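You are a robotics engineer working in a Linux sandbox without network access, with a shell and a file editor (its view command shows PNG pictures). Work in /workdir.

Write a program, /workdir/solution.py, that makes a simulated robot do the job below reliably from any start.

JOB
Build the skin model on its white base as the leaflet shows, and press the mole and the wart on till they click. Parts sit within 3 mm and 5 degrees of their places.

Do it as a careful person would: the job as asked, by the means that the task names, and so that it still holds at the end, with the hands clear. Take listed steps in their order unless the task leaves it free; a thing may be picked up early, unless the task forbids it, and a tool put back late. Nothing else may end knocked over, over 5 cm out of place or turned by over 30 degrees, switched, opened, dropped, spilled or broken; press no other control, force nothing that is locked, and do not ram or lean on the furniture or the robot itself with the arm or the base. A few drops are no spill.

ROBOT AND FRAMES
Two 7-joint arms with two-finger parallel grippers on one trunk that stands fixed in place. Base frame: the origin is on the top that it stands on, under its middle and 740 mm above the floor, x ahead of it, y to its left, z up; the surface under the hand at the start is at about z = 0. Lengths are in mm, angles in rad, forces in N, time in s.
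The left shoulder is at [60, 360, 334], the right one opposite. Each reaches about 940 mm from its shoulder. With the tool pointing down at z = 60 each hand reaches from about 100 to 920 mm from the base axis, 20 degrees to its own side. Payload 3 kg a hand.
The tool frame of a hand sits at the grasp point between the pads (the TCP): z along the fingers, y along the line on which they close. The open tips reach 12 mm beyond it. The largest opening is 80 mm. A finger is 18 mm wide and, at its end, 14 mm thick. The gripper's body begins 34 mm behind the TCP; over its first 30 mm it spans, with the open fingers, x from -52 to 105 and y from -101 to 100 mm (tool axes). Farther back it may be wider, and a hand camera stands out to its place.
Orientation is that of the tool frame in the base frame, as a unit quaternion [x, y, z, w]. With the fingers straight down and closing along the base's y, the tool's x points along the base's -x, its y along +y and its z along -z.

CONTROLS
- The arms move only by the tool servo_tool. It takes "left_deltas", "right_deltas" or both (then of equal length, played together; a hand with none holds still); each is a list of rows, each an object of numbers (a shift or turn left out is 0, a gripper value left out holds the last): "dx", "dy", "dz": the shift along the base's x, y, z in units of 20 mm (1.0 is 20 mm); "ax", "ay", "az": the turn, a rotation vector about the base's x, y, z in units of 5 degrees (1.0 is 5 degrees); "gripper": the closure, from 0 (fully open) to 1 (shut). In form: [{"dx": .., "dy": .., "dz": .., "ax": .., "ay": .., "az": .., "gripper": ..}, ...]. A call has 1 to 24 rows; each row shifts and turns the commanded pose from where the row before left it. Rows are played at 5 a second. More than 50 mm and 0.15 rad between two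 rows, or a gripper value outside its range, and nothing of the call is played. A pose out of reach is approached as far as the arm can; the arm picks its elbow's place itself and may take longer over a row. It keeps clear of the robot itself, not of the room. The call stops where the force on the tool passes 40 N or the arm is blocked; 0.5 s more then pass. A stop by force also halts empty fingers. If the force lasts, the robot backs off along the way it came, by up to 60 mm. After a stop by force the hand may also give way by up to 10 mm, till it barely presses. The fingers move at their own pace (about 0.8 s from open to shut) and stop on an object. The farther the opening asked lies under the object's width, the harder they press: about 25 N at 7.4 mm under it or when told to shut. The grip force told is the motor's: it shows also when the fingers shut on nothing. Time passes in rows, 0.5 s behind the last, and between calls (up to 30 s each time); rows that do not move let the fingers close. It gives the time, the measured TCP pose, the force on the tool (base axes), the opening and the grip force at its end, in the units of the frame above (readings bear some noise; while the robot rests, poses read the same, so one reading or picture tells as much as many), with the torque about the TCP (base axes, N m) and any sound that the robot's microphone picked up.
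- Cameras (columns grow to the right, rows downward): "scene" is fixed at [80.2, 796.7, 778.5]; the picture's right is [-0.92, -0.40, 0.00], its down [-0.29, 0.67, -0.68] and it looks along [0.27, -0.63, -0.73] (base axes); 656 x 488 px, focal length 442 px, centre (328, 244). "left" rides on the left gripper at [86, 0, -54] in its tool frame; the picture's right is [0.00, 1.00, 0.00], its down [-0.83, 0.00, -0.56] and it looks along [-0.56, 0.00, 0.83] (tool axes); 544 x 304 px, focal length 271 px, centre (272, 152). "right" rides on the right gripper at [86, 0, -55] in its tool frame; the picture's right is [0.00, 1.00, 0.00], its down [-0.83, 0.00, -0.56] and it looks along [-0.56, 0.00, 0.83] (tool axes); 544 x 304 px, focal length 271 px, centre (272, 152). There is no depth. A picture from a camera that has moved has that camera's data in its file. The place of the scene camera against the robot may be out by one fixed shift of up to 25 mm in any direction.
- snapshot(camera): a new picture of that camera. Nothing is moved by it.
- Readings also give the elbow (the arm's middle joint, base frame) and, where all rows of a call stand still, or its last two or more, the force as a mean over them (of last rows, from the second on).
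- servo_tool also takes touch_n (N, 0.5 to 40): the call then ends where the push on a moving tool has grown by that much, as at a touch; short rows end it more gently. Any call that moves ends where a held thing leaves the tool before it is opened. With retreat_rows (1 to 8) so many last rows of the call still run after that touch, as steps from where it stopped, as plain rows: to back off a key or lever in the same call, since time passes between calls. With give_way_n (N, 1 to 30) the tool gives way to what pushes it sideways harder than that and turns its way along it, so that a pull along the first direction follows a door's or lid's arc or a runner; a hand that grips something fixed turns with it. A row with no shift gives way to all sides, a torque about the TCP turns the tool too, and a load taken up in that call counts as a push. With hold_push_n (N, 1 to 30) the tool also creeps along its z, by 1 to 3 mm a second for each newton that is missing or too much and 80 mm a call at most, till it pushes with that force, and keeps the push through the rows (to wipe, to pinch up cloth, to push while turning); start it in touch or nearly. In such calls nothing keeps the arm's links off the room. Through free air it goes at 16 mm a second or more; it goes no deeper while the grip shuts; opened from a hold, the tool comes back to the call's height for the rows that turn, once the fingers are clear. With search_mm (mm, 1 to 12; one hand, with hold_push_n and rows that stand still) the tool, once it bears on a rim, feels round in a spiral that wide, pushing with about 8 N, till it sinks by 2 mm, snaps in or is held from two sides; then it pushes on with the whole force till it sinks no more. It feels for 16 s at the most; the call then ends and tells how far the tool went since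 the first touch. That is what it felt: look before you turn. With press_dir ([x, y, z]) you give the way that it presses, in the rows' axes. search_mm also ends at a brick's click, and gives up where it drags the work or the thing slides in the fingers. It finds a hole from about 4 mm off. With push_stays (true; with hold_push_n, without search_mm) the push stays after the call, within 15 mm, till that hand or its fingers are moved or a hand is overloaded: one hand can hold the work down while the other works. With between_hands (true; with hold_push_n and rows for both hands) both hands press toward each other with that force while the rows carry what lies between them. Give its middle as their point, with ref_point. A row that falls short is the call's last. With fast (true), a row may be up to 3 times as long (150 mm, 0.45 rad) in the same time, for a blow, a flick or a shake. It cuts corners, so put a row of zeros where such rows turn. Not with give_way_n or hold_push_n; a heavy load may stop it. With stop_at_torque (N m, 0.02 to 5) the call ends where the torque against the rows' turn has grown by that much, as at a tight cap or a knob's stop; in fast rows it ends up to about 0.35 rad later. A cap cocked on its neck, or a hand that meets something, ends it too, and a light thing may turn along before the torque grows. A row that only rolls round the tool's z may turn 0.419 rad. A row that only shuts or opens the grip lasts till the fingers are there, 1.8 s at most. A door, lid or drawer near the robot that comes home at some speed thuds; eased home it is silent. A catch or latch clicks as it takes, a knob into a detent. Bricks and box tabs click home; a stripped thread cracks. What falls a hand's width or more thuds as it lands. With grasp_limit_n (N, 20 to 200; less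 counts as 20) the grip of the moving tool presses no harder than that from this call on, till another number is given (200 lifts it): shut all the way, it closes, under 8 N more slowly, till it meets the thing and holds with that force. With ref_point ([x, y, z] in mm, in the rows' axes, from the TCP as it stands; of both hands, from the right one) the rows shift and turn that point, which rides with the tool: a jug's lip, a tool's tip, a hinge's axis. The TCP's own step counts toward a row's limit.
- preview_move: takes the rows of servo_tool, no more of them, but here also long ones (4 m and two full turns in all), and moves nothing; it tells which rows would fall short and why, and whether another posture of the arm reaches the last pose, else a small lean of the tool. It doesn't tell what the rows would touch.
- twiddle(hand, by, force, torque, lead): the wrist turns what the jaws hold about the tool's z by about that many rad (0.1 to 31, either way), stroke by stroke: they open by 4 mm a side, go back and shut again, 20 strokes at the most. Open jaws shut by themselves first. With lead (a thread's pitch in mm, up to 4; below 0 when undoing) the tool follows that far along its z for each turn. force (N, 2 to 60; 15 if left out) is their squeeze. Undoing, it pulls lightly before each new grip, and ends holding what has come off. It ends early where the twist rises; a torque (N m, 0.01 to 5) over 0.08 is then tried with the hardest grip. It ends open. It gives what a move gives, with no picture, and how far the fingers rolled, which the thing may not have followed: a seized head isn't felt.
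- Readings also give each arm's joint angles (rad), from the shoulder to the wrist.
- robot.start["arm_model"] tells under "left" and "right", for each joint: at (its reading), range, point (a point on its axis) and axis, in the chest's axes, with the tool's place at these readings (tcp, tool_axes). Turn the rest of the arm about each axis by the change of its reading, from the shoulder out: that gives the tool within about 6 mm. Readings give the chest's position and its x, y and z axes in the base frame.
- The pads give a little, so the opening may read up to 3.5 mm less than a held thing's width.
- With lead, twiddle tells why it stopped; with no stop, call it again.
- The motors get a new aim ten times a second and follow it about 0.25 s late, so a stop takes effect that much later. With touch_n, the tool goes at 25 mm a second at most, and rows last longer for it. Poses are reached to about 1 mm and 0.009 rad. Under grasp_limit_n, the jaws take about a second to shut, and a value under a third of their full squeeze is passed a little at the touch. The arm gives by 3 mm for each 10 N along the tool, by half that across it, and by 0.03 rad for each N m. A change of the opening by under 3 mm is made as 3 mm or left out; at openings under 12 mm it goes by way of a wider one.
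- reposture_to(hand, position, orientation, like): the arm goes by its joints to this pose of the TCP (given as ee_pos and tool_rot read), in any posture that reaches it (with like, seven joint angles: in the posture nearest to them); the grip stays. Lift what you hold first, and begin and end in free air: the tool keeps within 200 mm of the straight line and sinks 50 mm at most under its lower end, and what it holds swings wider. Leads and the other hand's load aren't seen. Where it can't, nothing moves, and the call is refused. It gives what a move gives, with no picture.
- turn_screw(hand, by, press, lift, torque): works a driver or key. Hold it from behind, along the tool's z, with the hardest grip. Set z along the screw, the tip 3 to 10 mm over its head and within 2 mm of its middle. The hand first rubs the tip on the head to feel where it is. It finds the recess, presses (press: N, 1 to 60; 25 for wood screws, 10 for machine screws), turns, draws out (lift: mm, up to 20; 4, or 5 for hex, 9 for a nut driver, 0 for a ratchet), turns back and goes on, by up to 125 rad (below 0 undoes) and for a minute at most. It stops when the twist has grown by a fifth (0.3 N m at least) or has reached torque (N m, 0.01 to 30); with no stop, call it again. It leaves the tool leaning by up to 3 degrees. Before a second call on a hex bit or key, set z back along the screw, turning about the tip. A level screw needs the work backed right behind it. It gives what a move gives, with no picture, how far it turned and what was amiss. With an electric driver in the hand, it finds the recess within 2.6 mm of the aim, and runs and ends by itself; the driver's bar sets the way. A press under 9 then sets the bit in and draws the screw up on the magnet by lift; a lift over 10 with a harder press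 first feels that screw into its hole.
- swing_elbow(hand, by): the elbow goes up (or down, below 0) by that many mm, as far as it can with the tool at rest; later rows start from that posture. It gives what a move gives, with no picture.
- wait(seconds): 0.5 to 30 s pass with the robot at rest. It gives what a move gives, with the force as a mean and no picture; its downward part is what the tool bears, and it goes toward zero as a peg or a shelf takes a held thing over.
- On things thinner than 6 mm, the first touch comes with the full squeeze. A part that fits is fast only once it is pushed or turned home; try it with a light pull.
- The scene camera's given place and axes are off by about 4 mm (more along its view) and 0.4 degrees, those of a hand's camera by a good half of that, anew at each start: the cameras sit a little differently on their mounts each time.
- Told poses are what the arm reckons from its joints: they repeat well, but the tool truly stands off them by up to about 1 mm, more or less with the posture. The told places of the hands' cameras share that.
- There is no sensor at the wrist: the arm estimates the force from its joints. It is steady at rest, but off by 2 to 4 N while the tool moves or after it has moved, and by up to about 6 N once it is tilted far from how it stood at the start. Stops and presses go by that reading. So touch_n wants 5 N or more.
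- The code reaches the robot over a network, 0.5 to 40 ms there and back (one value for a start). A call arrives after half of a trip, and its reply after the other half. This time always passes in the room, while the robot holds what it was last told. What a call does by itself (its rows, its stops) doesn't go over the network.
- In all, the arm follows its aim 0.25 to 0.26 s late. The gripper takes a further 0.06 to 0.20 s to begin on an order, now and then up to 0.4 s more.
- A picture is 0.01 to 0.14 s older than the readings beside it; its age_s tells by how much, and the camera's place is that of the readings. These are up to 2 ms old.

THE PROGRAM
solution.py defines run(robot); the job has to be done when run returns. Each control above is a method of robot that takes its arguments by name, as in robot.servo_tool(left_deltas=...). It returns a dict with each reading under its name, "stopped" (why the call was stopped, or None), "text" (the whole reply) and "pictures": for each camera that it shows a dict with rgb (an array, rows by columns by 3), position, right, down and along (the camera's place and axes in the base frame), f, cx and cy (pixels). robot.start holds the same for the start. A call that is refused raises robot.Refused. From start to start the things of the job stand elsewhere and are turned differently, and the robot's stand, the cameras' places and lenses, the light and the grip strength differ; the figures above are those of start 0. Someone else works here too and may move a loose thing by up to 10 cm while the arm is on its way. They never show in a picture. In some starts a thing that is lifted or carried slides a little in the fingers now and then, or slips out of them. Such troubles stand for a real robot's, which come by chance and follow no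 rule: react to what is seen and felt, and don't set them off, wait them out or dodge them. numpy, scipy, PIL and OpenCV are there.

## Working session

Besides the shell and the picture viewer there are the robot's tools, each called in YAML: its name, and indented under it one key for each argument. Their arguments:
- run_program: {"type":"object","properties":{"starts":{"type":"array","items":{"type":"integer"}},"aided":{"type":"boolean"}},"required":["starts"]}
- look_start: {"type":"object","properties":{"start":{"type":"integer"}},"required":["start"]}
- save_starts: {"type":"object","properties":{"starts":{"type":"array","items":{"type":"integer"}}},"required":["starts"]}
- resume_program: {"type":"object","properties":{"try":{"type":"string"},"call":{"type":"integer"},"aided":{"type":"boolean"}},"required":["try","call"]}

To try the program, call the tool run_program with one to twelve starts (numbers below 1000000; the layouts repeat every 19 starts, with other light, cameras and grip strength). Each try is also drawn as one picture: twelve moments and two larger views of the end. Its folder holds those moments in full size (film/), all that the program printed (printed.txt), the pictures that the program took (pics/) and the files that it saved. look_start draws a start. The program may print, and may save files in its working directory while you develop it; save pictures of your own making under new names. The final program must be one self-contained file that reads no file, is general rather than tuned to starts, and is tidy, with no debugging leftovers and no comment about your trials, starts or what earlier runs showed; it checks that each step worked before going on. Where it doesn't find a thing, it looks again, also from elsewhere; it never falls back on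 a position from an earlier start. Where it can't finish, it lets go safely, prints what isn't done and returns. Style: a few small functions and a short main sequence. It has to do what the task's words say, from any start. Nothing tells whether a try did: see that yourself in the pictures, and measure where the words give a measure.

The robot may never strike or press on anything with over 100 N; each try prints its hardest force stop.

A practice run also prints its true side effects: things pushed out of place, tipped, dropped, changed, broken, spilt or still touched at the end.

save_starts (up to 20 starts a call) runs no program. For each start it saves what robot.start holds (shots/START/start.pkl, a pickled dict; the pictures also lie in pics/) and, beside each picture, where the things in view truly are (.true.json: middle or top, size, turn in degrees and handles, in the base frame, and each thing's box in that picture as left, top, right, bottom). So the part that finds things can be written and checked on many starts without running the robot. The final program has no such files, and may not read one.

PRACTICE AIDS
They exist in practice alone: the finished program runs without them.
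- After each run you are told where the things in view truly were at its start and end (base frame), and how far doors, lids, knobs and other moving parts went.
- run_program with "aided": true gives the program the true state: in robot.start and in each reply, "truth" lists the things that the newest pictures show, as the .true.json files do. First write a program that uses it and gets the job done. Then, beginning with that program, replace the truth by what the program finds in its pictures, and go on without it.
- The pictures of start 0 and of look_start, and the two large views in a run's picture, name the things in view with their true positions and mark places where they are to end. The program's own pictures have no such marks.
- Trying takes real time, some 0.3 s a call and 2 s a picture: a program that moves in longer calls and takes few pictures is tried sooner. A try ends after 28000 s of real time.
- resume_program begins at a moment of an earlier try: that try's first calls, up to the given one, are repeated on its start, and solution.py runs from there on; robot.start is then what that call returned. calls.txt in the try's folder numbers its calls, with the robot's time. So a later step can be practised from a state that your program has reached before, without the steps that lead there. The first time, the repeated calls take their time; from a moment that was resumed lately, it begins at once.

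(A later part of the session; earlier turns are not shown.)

run_program:
  starts: [19,20,21,22,23,26,28,14,15,16,17,18]
  aided: true

```text
start 19: the program ran to its end; ended at 148 s after 106 calls; force stops 0; side effects: none; picture: runs/016_start19/film.png
truly, at the start (base frame, mm): fat layer middle [452.0, 272.0, 15.0], turned -88.0 degrees; dermis layer middle [335.0, 79.0, 22.0], turned -83.0 degrees; outer skin layer middle [403.0, 538.0, 7.0], turned 26.0 degrees; hair follicle middle [353.0, 240.0, 17.0], turned -67.0 degrees; hair follicle middle [262.0, 577.0, 17.0], turned 67.0 degrees; sweat gland middle [188.0, 438.0, 17.0], turned -129.0 degrees; model artery middle [357.0, -105.0, 20.0], turned -83.0 degrees; model vein middle [363.0, -150.0, 20.0], turned -83.0 degrees; model hair middle [376.0, -202.0, 56.0], turned -22.0 degrees; model hair middle [382.0, -245.0, 56.0], turned -22.0 degrees; model mole middle [141.0, 501.0, 8.0], turned 83.0 degrees; model wart middle [457.0, 77.0, 8.0], turned 141.0 degrees; leaflet middle [640.0, 123.0, 133.0], turned -88.0 degrees; model wipes tub middle [699.0, -400.0, 70.0], turned -102.0 degrees; model parts rest middle [366.0, -171.0, 16.0], turned -83.0 degrees
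truly, at the end (base frame, mm): fat layer middle [452.0, 272.0, 15.0], turned -88.0 degrees; dermis layer middle [335.0, 79.0, 22.0], turned -83.0 degrees; outer skin layer middle [403.0, 538.0, 7.0], turned 26.0 degrees; hair follicle middle [353.0, 240.0, 17.0], turned -67.0 degrees; hair follicle middle [262.0, 577.0, 17.0], turned 67.0 degrees; sweat gland middle [188.0, 438.0, 17.0], turned -129.0 degrees; model artery middle [357.0, -105.0, 20.0], turned -83.0 degrees; model vein middle [363.0, -150.0, 20.0], turned -83.0 degrees; model hair middle [376.0, -202.0, 56.0], turned -22.0 degrees; model hair middle [382.0, -245.0, 56.0], turned -22.0 degrees; model mole middle [141.0, 501.0, 8.0], turned 83.0 degrees; model wart middle [457.0, 77.0, 8.0], turned 141.0 degrees; model parts rest middle [366.0, -171.0, 16.0], turned -83.0 degrees; model wipes tub middle [699.0, -400.0, 70.0], turned -102.0 degrees; leaflet middle [640.0, 123.0, 133.0], turned -88.0 degrees
t 35.1 unseen []
calib left 1
gland left 0
mole left 1
t 148.1

start 20: the program ran to its end; ended at 152 s after 112 calls; force stops 0; side effects: none; picture: runs/016_start20/film.png
truly, at the start (base frame, mm): fat layer middle [263.0, 362.0, 15.0], turned -165.0 degrees; outer skin layer middle [482.0, 394.0, 7.0], turned 174.0 degrees; hair follicle middle [283.0, -116.0, 17.0], turned 56.0 degrees; hair follicle middle [236.0, 467.0, 17.0], turned -13.0 degrees; sweat gland middle [417.0, 97.0, 17.0], turned -82.0 degrees; model artery middle [449.0, -211.0, 20.0], turned -102.0 degrees; model vein middle [440.0, -255.0, 20.0], turned -102.0 degrees; model hair middle [436.0, -308.0, 56.0], turned -42.0 degrees; model hair middle [427.0, -351.0, 56.0], turned -42.0 degrees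; model mole middle [457.0, 469.0, 8.0], turned 97.0 degrees; model wart middle [513.0, -229.0, 8.0], turned -160.0 degrees; leaflet middle [576.0, 57.0, 133.0], turned -96.0 degrees; model parts rest middle [436.0, -275.0, 16.0], turned -102.0 degrees; model wipes tub middle [749.0, -550.0, 70.0], turned -102.0 degrees; skin model base middle [276.0, 50.0, 58.0], turned -90.0 degrees
truly, at the end (base frame, mm): fat layer middle [263.0, 362.0, 15.0], turned -165.0 degrees; dermis layer middle [342.0, -380.0, 22.0], turned 94.0 degrees; outer skin layer middle [482.0, 394.0, 7.0], turned 174.0 degrees; hair follicle middle [283.0, -116.0, 17.0], turned 56.0 degrees; hair follicle middle [236.0, 467.0, 17.0], turned -13.0 degrees; sweat gland middle [417.0, 97.0, 17.0], turned -82.0 degrees; model artery middle [449.0, -211.0, 20.0], turned -102.0 degrees; model vein middle [440.0, -255.0, 20.0], turned -102.0 degrees; model mole middle [457.0, 469.0, 8.0], turned 97.0 degrees; model wart middle [513.0, -229.0, 8.0], turned -160.0 degrees; model parts rest middle [436.0, -275.0, 16.0], turned -102.0 degrees; leaflet middle [576.0, 57.0, 133.0], turned -96.0 degrees; skin model base middle [276.0, 50.0, 58.0], turned -90.0 degrees; model wipes tub middle [749.0, -550.0, 70.0], turned -102.0 degrees
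t 32.4 unseen []
calib left 0
    (refused)
t 152.2

start 21: the program ran to its end; ended at 144 s after 116 calls; force stops 0; side effects: none; picture: runs/016_start21/film.png
truly, at the start (base frame, mm): fat layer middle [302.0, 316.0, 15.0], turned -116.0 degrees; dermis layer middle [367.0, -5.0, 22.0], turned 122.0 degrees; outer skin layer middle [407.0, 184.0, 7.0], turned -88.0 degrees; hair follicle middle [329.0, 188.0, 17.0], turned -28.0 degrees; hair follicle middle [328.0, 429.0, 17.0], turned 174.0 degrees; sweat gland middle [380.0, 501.0, 17.0], turned -176.0 degrees; model artery middle [471.0, -175.0, 20.0], turned -104.0 degrees; model vein middle [460.0, -219.0, 20.0], turned -104.0 degrees; model hair middle [454.0, -272.0, 56.0], turned -44.0 degrees; model hair middle [443.0, -315.0, 56.0], turned -44.0 degrees; model mole middle [279.0, 506.0, 8.0], turned 143.0 degrees; model wart middle [311.0, -199.0, 8.0], turned -122.0 degrees; model parts rest middle [455.0, -239.0, 16.0], turned -104.0 degrees; leaflet middle [585.0, 111.0, 133.0], turned -94.0 degrees; model wipes tub middle [699.0, -500.0, 70.0], turned -102.0 degrees
truly, at the end (base frame, mm): fat layer middle [302.0, 316.0, 15.0], turned -116.0 degrees; dermis layer middle [367.0, -5.0, 22.0], turned 122.0 degrees; outer skin layer middle [407.0, 184.0, 7.0], turned -88.0 degrees; hair follicle middle [328.0, 429.0, 17.0], turned 174.0 degrees; sweat gland middle [380.0, 501.0, 17.0], turned -176.0 degrees; model artery middle [471.0, -175.0, 20.0], turned -104.0 degrees; model vein middle [460.0, -219.0, 20.0], turned -104.0 degrees; model hair middle [454.0, -272.0, 56.0], turned -44.0 degrees; model mole middle [279.0, 506.0, 8.0], turned 143.0 degrees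; model wart middle [311.0, -199.0, 8.0], turned -122.0 degrees; model parts rest middle [455.0, -239.0, 16.0], turned -104.0 degrees; skin model base middle [226.0, 100.0, 58.0], turned -90.0 degrees; leaflet middle [585.0, 111.0, 133.0], turned -94.0 degrees
t 32.2 unseen []
calib left 4
t 144.4

start 22: the program ran to its end; ended at 135 s after 107 calls; force stops 0; side effects: none; picture: runs/016_start22/film.png
truly, at the start (base frame, mm): fat layer middle [243.0, 261.0, 15.0], turned 1.0 degrees; dermis layer middle [480.0, -462.0, 22.0], turned -33.0 degrees; outer skin layer middle [420.0, 257.0, 7.0], turned -83.0 degrees; hair follicle middle [409.0, -281.0, 17.0], turned 113.0 degrees; sweat gland middle [365.0, 370.0, 17.0], turned -13.0 degrees; model artery middle [482.0, -221.0, 20.0], turned -92.0 degrees; model vein middle [481.0, -266.0, 20.0], turned -92.0 degrees; model hair middle [485.0, -319.0, 56.0], turned -32.0 degrees; model hair middle [483.0, -363.0, 56.0], turned -32.0 degrees; model mole middle [354.0, 234.0, 8.0], turned -73.0 degrees; model wart middle [423.0, -86.0, 8.0], turned 145.0 degrees; leaflet middle [657.0, -11.0, 133.0], turned -92.0 degrees; model parts rest middle [480.0, -287.0, 16.0], turned -92.0 degrees; model wipes tub middle [749.0, -550.0, 70.0], turned -102.0 degrees
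truly, at the end (base frame, mm): fat layer middle [243.0, 261.0, 15.0], turned 1.0 degrees; outer skin layer middle [420.0, 257.0, 7.0], turned -83.0 degrees; hair follicle middle [385.0, 553.0, 17.0], turned 145.0 degrees; sweat gland middle [365.0, 370.0, 17.0], turned -13.0 degrees; model artery middle [482.0, -221.0, 20.0], turned -92.0 degrees; model vein middle [481.0, -266.0, 20.0], turned -92.0 degrees; model mole middle [354.0, 234.0, 8.0], turned -73.0 degrees; model wart middle [423.0, -86.0, 8.0], turned 145.0 degrees; skin model base middle [276.0, 50.0, 58.0], turned -90.0 degrees; model parts rest middle [480.0, -287.0, 16.0], turned -92.0 degrees; leaflet middle [657.0, -11.0, 133.0], turned -92.0 degrees
t 33.3 unseen []
calib left 0
    (refused)
t 135.2

start 23: the program ran to its end; ended at 204 s after 135 calls; force stops 0; side effects: none; picture: runs/016_start23/film.png
truly, at the start (base frame, mm): fat layer middle [355.0, 387.0, 15.0], turned 153.0 degrees; dermis layer middle [442.0, -46.0, 22.0], turned -129.0 degrees; outer skin layer middle [456.0, 108.0, 7.0], turned 11.0 degrees; hair follicle middle [274.0, -396.0, 17.0], turned 33.0 degrees; hair follicle middle [148.0, 131.0, 17.0], turned -95.0 degrees; sweat gland middle [419.0, -188.0, 17.0], turned -129.0 degrees; model artery middle [468.0, -309.0, 20.0], turned -97.0 degrees; model vein middle [463.0, -354.0, 20.0], turned -97.0 degrees; model hair middle [463.0, -407.0, 56.0], turned -37.0 degrees; model hair middle [458.0, -451.0, 56.0], turned -37.0 degrees; model mole middle [508.0, 257.0, 8.0], turned 75.0 degrees; model wart middle [148.0, -203.0, 8.0], turned 47.0 degrees; leaflet middle [679.0, 22.0, 133.0], turned -87.0 degrees; model parts rest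 middle [461.0, -374.0, 16.0], turned -97.0 degrees; skin model base middle [276.0, -50.0, 58.0], turned -90.0 degrees; model wipes tub middle [749.0, -650.0, 70.0], turned -102.0 degrees
truly, at the end (base frame, mm): fat layer middle [355.0, 387.0, 15.0], turned 153.0 degrees; hair follicle middle [274.0, -396.0, 17.0], turned 33.0 degrees; model artery middle [468.0, -309.0, 20.0], turned -97.0 degrees; model vein middle [463.0, -354.0, 20.0], turned -97.0 degrees; model hair middle [463.0, -407.0, 56.0], turned -37.0 degrees; model hair middle [458.0, -451.0, 56.0], turned -37.0 degrees; model wart middle [148.0, -203.0, 8.0], turned 47.0 degrees; skin model base middle [276.0, -50.0, 58.0], turned -90.0 degrees; model parts rest middle [461.0, -374.0, 16.0], turned -97.0 degrees
t 33.6 unseen []
calib left 3
t 203.8

start 26: the program ran to its end; ended at 164 s after 112 calls; force stops 0; side effects: none; picture: runs/016_start26/film.png
truly, at the start (base frame, mm): fat layer middle [364.0, 260.0, 15.0], turned -108.0 degrees; dermis layer middle [95.0, -554.0, 22.0], turned -125.0 degrees; outer skin layer middle [400.0, -73.0, 7.0], turned 88.0 degrees; hair follicle middle [418.0, -230.0, 17.0], turned -110.0 degrees; sweat gland middle [476.0, -117.0, 17.0], turned 118.0 degrees; model artery middle [335.0, -375.0, 20.0], turned -65.0 degrees; model vein middle [354.0, -415.0, 20.0], turned -65.0 degrees; model hair middle [382.0, -461.0, 56.0], turned -5.0 degrees; model hair middle [401.0, -501.0, 56.0], turned -5.0 degrees; model mole middle [499.0, 47.0, 8.0], turned 108.0 degrees; model wart middle [487.0, -238.0, 8.0], turned 69.0 degrees; leaflet middle [648.0, -55.0, 133.0], turned -85.0 degrees; model parts rest middle [363.0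, -435.0, 16.0], turned -65.0 degrees; skin model base middle [276.0, -150.0, 58.0], turned -90.0 degrees
truly, at the end (base frame, mm): fat layer middle [364.0, 260.0, 15.0], turned -108.0 degrees; dermis layer middle [95.0, -554.0, 22.0], turned -125.0 degrees; outer skin layer middle [400.0, -73.0, 7.0], turned 88.0 degrees; hair follicle middle [418.0, -230.0, 17.0], turned -110.0 degrees; hair follicle middle [162.0, 3.0, 17.0], turned 42.0 degrees; sweat gland middle [476.0, -117.0, 17.0], turned 118.0 degrees; model artery middle [335.0, -375.0, 20.0], turned -65.0 degrees; model vein middle [354.0, -415.0, 20.0], turned -65.0 degrees; model hair middle [382.0, -461.0, 56.0], turned -5.0 degrees; model hair middle [401.0, -501.0, 56.0], turned -5.0 degrees; model wart middle [438.0, -321.0, 8.0], turned 70.0 degrees; leaflet middle [648.0, -55.0, 133.0], turned -85.0 degrees; skin model base middle [276.0, -150.0, 58.0], turned -90.0 degrees; model parts rest middle [363.0, -435.0, 16.0], turned -65.0 degrees
t 33.1 unseen ['tub']
calib left 1
t 164.3

start 28: the program ran to its end; ended at 157 s after 114 calls; force stops 0; side effects: none; picture: runs/016_start28/film.png
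truly, at the start (base frame, mm): fat layer middle [467.0, 120.0, 15.0], turned 93.0 degrees; dermis layer middle [195.0, -505.0, 22.0], turned 139.0 degrees; outer skin layer middle [135.0, -62.0, 7.0], turned 72.0 degrees; hair follicle middle [388.0, -342.0, 17.0], turned -88.0 degrees; hair follicle middle [531.0, -67.0, 17.0], turned 93.0 degrees; sweat gland middle [478.0, -253.0, 17.0], turned 108.0 degrees; model artery middle [323.0, -524.0, 20.0], turned -82.0 degrees; model vein middle [329.0, -569.0, 20.0], turned -82.0 degrees; model hair middle [342.0, -620.0, 56.0], turned -22.0 degrees; model hair middle [348.0, -664.0, 56.0], turned -22.0 degrees; model mole middle [486.0, -63.0, 8.0], turned -141.0 degrees; model wart middle [551.0, -554.0, 8.0], turned -14.0 degrees; leaflet middle [692.0, -225.0, 133.0], turned -88.0 degrees; model parts rest middle [331.0, -590.0, 16.0], turned -82.0 degrees; skin model base middle [276.0, -250.0, 58.0], turned -90.0 degrees
truly, at the end (base frame, mm): dermis layer middle [195.0, -505.0, 22.0], turned 139.0 degrees; outer skin layer middle [135.0, -62.0, 7.0], turned 72.0 degrees; model artery middle [323.0, -524.0, 20.0], turned -82.0 degrees; model vein middle [329.0, -569.0, 20.0], turned -82.0 degrees; model hair middle [342.0, -620.0, 56.0], turned -22.0 degrees; model hair middle [348.0, -664.0, 56.0], turned -22.0 degrees; model wart middle [551.0, -554.0, 8.0], turned -14.0 degrees; model parts rest middle [331.0, -590.0, 16.0], turned -82.0 degrees; leaflet middle [692.0, -225.0, 133.0], turned -88.0 degrees; skin model base middle [276.0, -250.0, 58.0], turned -90.0 degrees
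t 33.3 unseen ['tub']
calib left 0
t 156.5

start 14: the program ran to its end; ended at 158 s after 116 calls; force stops 0; side effects: none; picture: runs/016_start14/film.png
truly, at the start (base frame, mm): fat layer middle [169.0, 197.0, 15.0], turned 60.0 degrees; dermis layer middle [232.0, -340.0, 22.0], turned -76.0 degrees; outer skin layer middle [420.0, 283.0, 7.0], turned 92.0 degrees; hair follicle middle [406.0, -212.0, 17.0], turned -99.0 degrees; hair follicle middle [529.0, 366.0, 17.0], turned -156.0 degrees; sweat gland middle [500.0, -115.0, 17.0], turned 117.0 degrees; model artery middle [509.0, -212.0, 20.0], turned -56.0 degrees; model vein middle [535.0, -249.0, 20.0], turned -56.0 degrees; model hair middle [570.0, -290.0, 56.0], turned 5.0 degrees; model hair middle [595.0, -326.0, 56.0], turned 5.0 degrees; model mole middle [499.0, 209.0, 8.0], turned -145.0 degrees; model wart middle [328.0, -502.0, 8.0], turned -112.0 degrees; model parts rest middle [547.0, -267.0, 16.0], turned -56.0 degrees; leaflet middle [659.0, 76.0, 133.0], turned -93.0 degrees; model wipes tub middle [749.0, -650.0, 70.0], turned -102.0 degrees; skin model base middle [276.0, -50.0, 58.0], turned -90.0 degrees
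truly, at the end (base frame, mm): fat layer middle [169.0, 197.0, 15.0], turned 60.0 degrees; dermis layer middle [232.0, -340.0, 22.0], turned -76.0 degrees; outer skin layer middle [420.0, 283.0, 7.0], turned 92.0 degrees; hair follicle middle [406.0, -212.0, 17.0], turned -99.0 degrees; hair follicle middle [529.0, 366.0, 17.0], turned -156.0 degrees; sweat gland middle [500.0, -115.0, 17.0], turned 117.0 degrees; model artery middle [509.0, -212.0, 20.0], turned -56.0 degrees; model mole middle [499.0, 209.0, 8.0], turned -145.0 degrees; model wart middle [328.0, -502.0, 8.0], turned -112.0 degrees; model parts rest middle [547.0, -267.0, 16.0], turned -56.0 degrees
t 33.2 unseen []
calib left 3
t 157.5

start 15: the program ran to its end; ended at 157 s after 109 calls; force stops 0; side effects: none; picture: runs/016_start15/film.png
truly, at the start (base frame, mm): fat layer middle [185.0, 641.0, 15.0], turned 49.0 degrees; dermis layer middle [231.0, 37.0, 22.0], turned -24.0 degrees; outer skin layer middle [444.0, 213.0, 7.0], turned 1.0 degrees; hair follicle middle [378.0, 90.0, 17.0], turned 14.0 degrees; hair follicle middle [482.0, 428.0, 17.0], turned -48.0 degrees; sweat gland middle [365.0, 434.0, 17.0], turned 154.0 degrees; model artery middle [421.0, -10.0, 20.0], turned -56.0 degrees; model vein middle [446.0, -47.0, 20.0], turned -56.0 degrees; model hair middle [481.0, -87.0, 56.0], turned 4.0 degrees; model hair middle [506.0, -124.0, 56.0], turned 4.0 degrees; model mole middle [344.0, 618.0, 8.0], turned -5.0 degrees; model wart middle [315.0, -112.0, 8.0], turned -46.0 degrees; model parts rest middle [458.0, -65.0, 16.0], turned -56.0 degrees; leaflet middle [683.0, 290.0, 133.0], turned -84.0 degrees; model wipes tub middle [749.0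, -350.0, 70.0], turned -102.0 degrees; skin model base middle [276.0, 250.0, 58.0], turned -90.0 degrees
truly, at the end (base frame, mm): fat layer middle [185.0, 641.0, 15.0], turned 49.0 degrees; dermis layer middle [231.0, 37.0, 22.0], turned -24.0 degrees; outer skin layer middle [444.0, 213.0, 7.0], turned 1.0 degrees; hair follicle middle [378.0, 90.0, 17.0], turned 14.0 degrees; hair follicle middle [482.0, 428.0, 17.0], turned -48.0 degrees; sweat gland middle [365.0, 434.0, 17.0], turned 154.0 degrees; model artery middle [421.0, -10.0, 20.0], turned -56.0 degrees; model vein middle [446.0, -47.0, 20.0], turned -56.0 degrees; model hair middle [481.0, -87.0, 56.0], turned 4.0 degrees; model hair middle [506.0, -124.0, 56.0], turned 4.0 degrees; model mole middle [344.0, 618.0, 8.0], turned -5.0 degrees; model wart middle [315.0, -112.0, 8.0], turned -46.0 degrees; model parts rest middle [458.0, -65.0, 16.0], turned -56.0 degrees; skin model base middle [276.0, 250.0, 58.0], turned -90.0 degrees
t 38.4 unseen []
calib left 1
t 157.4

start 16: the program ran to its end; ended at 166 s after 130 calls; force stops 0; side effects: none; picture: runs/016_start16/film.png
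truly, at the start (base frame, mm): fat layer middle [400.0, 607.0, 15.0], turned 105.0 degrees; dermis layer middle [142.0, 62.0, 22.0], turned -125.0 degrees; outer skin layer middle [35.0, 553.0, 7.0], turned -111.0 degrees; hair follicle middle [123.0, -181.0, 17.0], turned -114.0 degrees; hair follicle middle [273.0, 538.0, 17.0], turned 32.0 degrees; sweat gland middle [371.0, 400.0, 17.0], turned 74.0 degrees; model artery middle [330.0, 65.0, 20.0], turned -86.0 degrees; model vein middle [333.0, 20.0, 20.0], turned -86.0 degrees; model hair middle [344.0, -33.0, 56.0], turned -25.0 degrees; model hair middle [347.0, -76.0, 56.0], turned -25.0 degrees; model mole middle [326.0, 604.0, 8.0], turned -22.0 degrees; model wart middle [315.0, 181.0, 8.0], turned -154.0 degrees; skin model base middle [226.0, 300.0, 58.0], turned -90.0 degrees; leaflet middle [621.0, 297.0, 133.0], turned -79.0 degrees; model parts rest middle [335.0, -1.0, 16.0], turned -86.0 degrees
truly, at the end (base frame, mm): fat layer middle [400.0, 607.0, 15.0], turned 105.0 degrees; dermis layer middle [142.0, 62.0, 22.0], turned -125.0 degrees; outer skin layer middle [35.0, 553.0, 7.0], turned -111.0 degrees; hair follicle middle [123.0, -181.0, 17.0], turned -114.0 degrees; hair follicle middle [273.0, 538.0, 17.0], turned 32.0 degrees; sweat gland middle [371.0, 400.0, 17.0], turned 74.0 degrees; model artery middle [330.0, 65.0, 20.0], turned -86.0 degrees; model vein middle [333.0, 20.0, 20.0], turned -86.0 degrees; model hair middle [344.0, -33.0, 56.0], turned -25.0 degrees; model hair middle [347.0, -76.0, 56.0], turned -25.0 degrees; model mole middle [326.0, 604.0, 8.0], turned -22.0 degrees; model wart middle [315.0, 181.0, 8.0], turned -154.0 degrees; model parts rest middle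 [335.0, -1.0, 16.0], turned -86.0 degrees; skin model base middle [226.0, 300.0, 58.0], turned -90.0 degrees; leaflet middle [621.0, 297.0, 133.0], turned -79.0 degrees
t 35.0 unseen []
    (refused)
    (refused)
    (refused)
calib left 0
t 165.5

start 17: the program ran to its end; ended at 154 s after 108 calls; force stops 0; side effects: none; picture: runs/016_start17/film.png
truly, at the start (base frame, mm): fat layer middle [136.0, 681.0, 15.0], turned 49.0 degrees; dermis layer middle [262.0, 13.0, 22.0], turned -107.0 degrees; outer skin layer middle [343.0, 462.0, 7.0], turned -156.0 degrees; hair follicle middle [413.0, 185.0, 17.0], turned 140.0 degrees; hair follicle middle [469.0, 442.0, 17.0], turned -92.0 degrees; sweat gland middle [272.0, 607.0, 17.0], turned 72.0 degrees; model artery middle [387.0, -55.0, 20.0], turned -83.0 degrees; model vein middle [393.0, -99.0, 20.0], turned -83.0 degrees; model hair middle [405.0, -151.0, 56.0], turned -23.0 degrees; model hair middle [411.0, -195.0, 56.0], turned -23.0 degrees; model mole middle [572.0, 587.0, 8.0], turned -100.0 degrees; model wart middle [503.0, -66.0, 8.0], turned 68.0 degrees; skin model base middle [276.0, 250.0, 58.0], turned -90.0 degrees; leaflet middle [650.0, 246.0, 133.0], turned -87.0 degrees; model parts rest middle [395.0, -120.0, 16.0], turned -83.0 degrees
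truly, at the end (base frame, mm): fat layer middle [136.0, 681.0, 15.0], turned 49.0 degrees; dermis layer middle [262.0, 13.0, 22.0], turned -107.0 degrees; outer skin layer middle [343.0, 462.0, 7.0], turned -156.0 degrees; hair follicle middle [413.0, 185.0, 17.0], turned 140.0 degrees; hair follicle middle [469.0, 442.0, 17.0], turned -92.0 degrees; sweat gland middle [272.0, 607.0, 17.0], turned 72.0 degrees; model artery middle [387.0, -55.0, 20.0], turned -83.0 degrees; model vein middle [393.0, -99.0, 20.0], turned -83.0 degrees; model hair middle [405.0, -151.0, 56.0], turned -23.0 degrees; model hair middle [411.0, -195.0, 56.0], turned -23.0 degrees; model mole middle [572.0, 587.0, 8.0], turned -100.0 degrees; model wart middle [503.0, -66.0, 8.0], turned 68.0 degrees; model parts rest middle [395.0, -120.0, 16.0], turned -83.0 degrees; leaflet middle [650.0, 246.0, 133.0], turned -87.0 degrees; model wipes tub middle [749.0, -350.0, 70.0], turned -102.0 degrees; skin model base middle [276.0, 250.0, 58.0], turned -90.0 degrees
t 33.9 unseen []
calib left 1
t 154.4

start 18: the program ran to its end; ended at 168 s after 116 calls; force stops 0; side effects: none; picture: runs/016_start18/film.png
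truly, at the start (base frame, mm): fat layer middle [190.0, 593.0, 15.0], turned -103.0 degrees; dermis layer middle [316.0, 36.0, 22.0], turned 99.0 degrees; outer skin layer middle [432.0, 342.0, 7.0], turned 20.0 degrees; hair follicle middle [337.0, 641.0, 17.0], turned -87.0 degrees; sweat gland middle [378.0, 203.0, 17.0], turned -164.0 degrees; model artery middle [427.0, -46.0, 20.0], turned -86.0 degrees; model vein middle [430.0, -91.0, 20.0], turned -86.0 degrees; model hair middle [440.0, -143.0, 56.0], turned -26.0 degrees; model hair middle [443.0, -187.0, 56.0], turned -26.0 degrees; model mole middle [471.0, 631.0, 8.0], turned -46.0 degrees; model wart middle [507.0, 87.0, 8.0], turned 169.0 degrees; leaflet middle [664.0, 236.0, 133.0], turned -93.0 degrees; model parts rest middle [431.0, -112.0, 16.0], turned -86.0 degrees; model wipes tub middle [749.0, -350.0, 70.0], turned -102.0 degrees; skin model base middle [276.0, 250.0, 58.0], turned -90.0 degrees
truly, at the end (base frame, mm): fat layer middle [190.0, 593.0, 15.0], turned -103.0 degrees; dermis layer middle [316.0, 36.0, 22.0], turned 99.0 degrees; outer skin layer middle [432.0, 342.0, 7.0], turned 20.0 degrees; hair follicle middle [337.0, 641.0, 17.0], turned -87.0 degrees; sweat gland middle [378.0, 203.0, 17.0], turned -164.0 degrees; model artery middle [427.0, -46.0, 20.0], turned -86.0 degrees; model vein middle [430.0, -91.0, 20.0], turned -86.0 degrees; model hair middle [440.0, -143.0, 56.0], turned -26.0 degrees; model hair middle [443.0, -187.0, 56.0], turned -26.0 degrees; model mole middle [471.0, 631.0, 8.0], turned -46.0 degrees; model wart middle [507.0, 87.0, 8.0], turned 169.0 degrees; model parts rest middle [431.0, -112.0, 16.0], turned -86.0 degrees; model wipes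 tub middle [749.0, -350.0, 70.0], turned -102.0 degrees
t 33.8 unseen []
calib left 1
t 168.3
```

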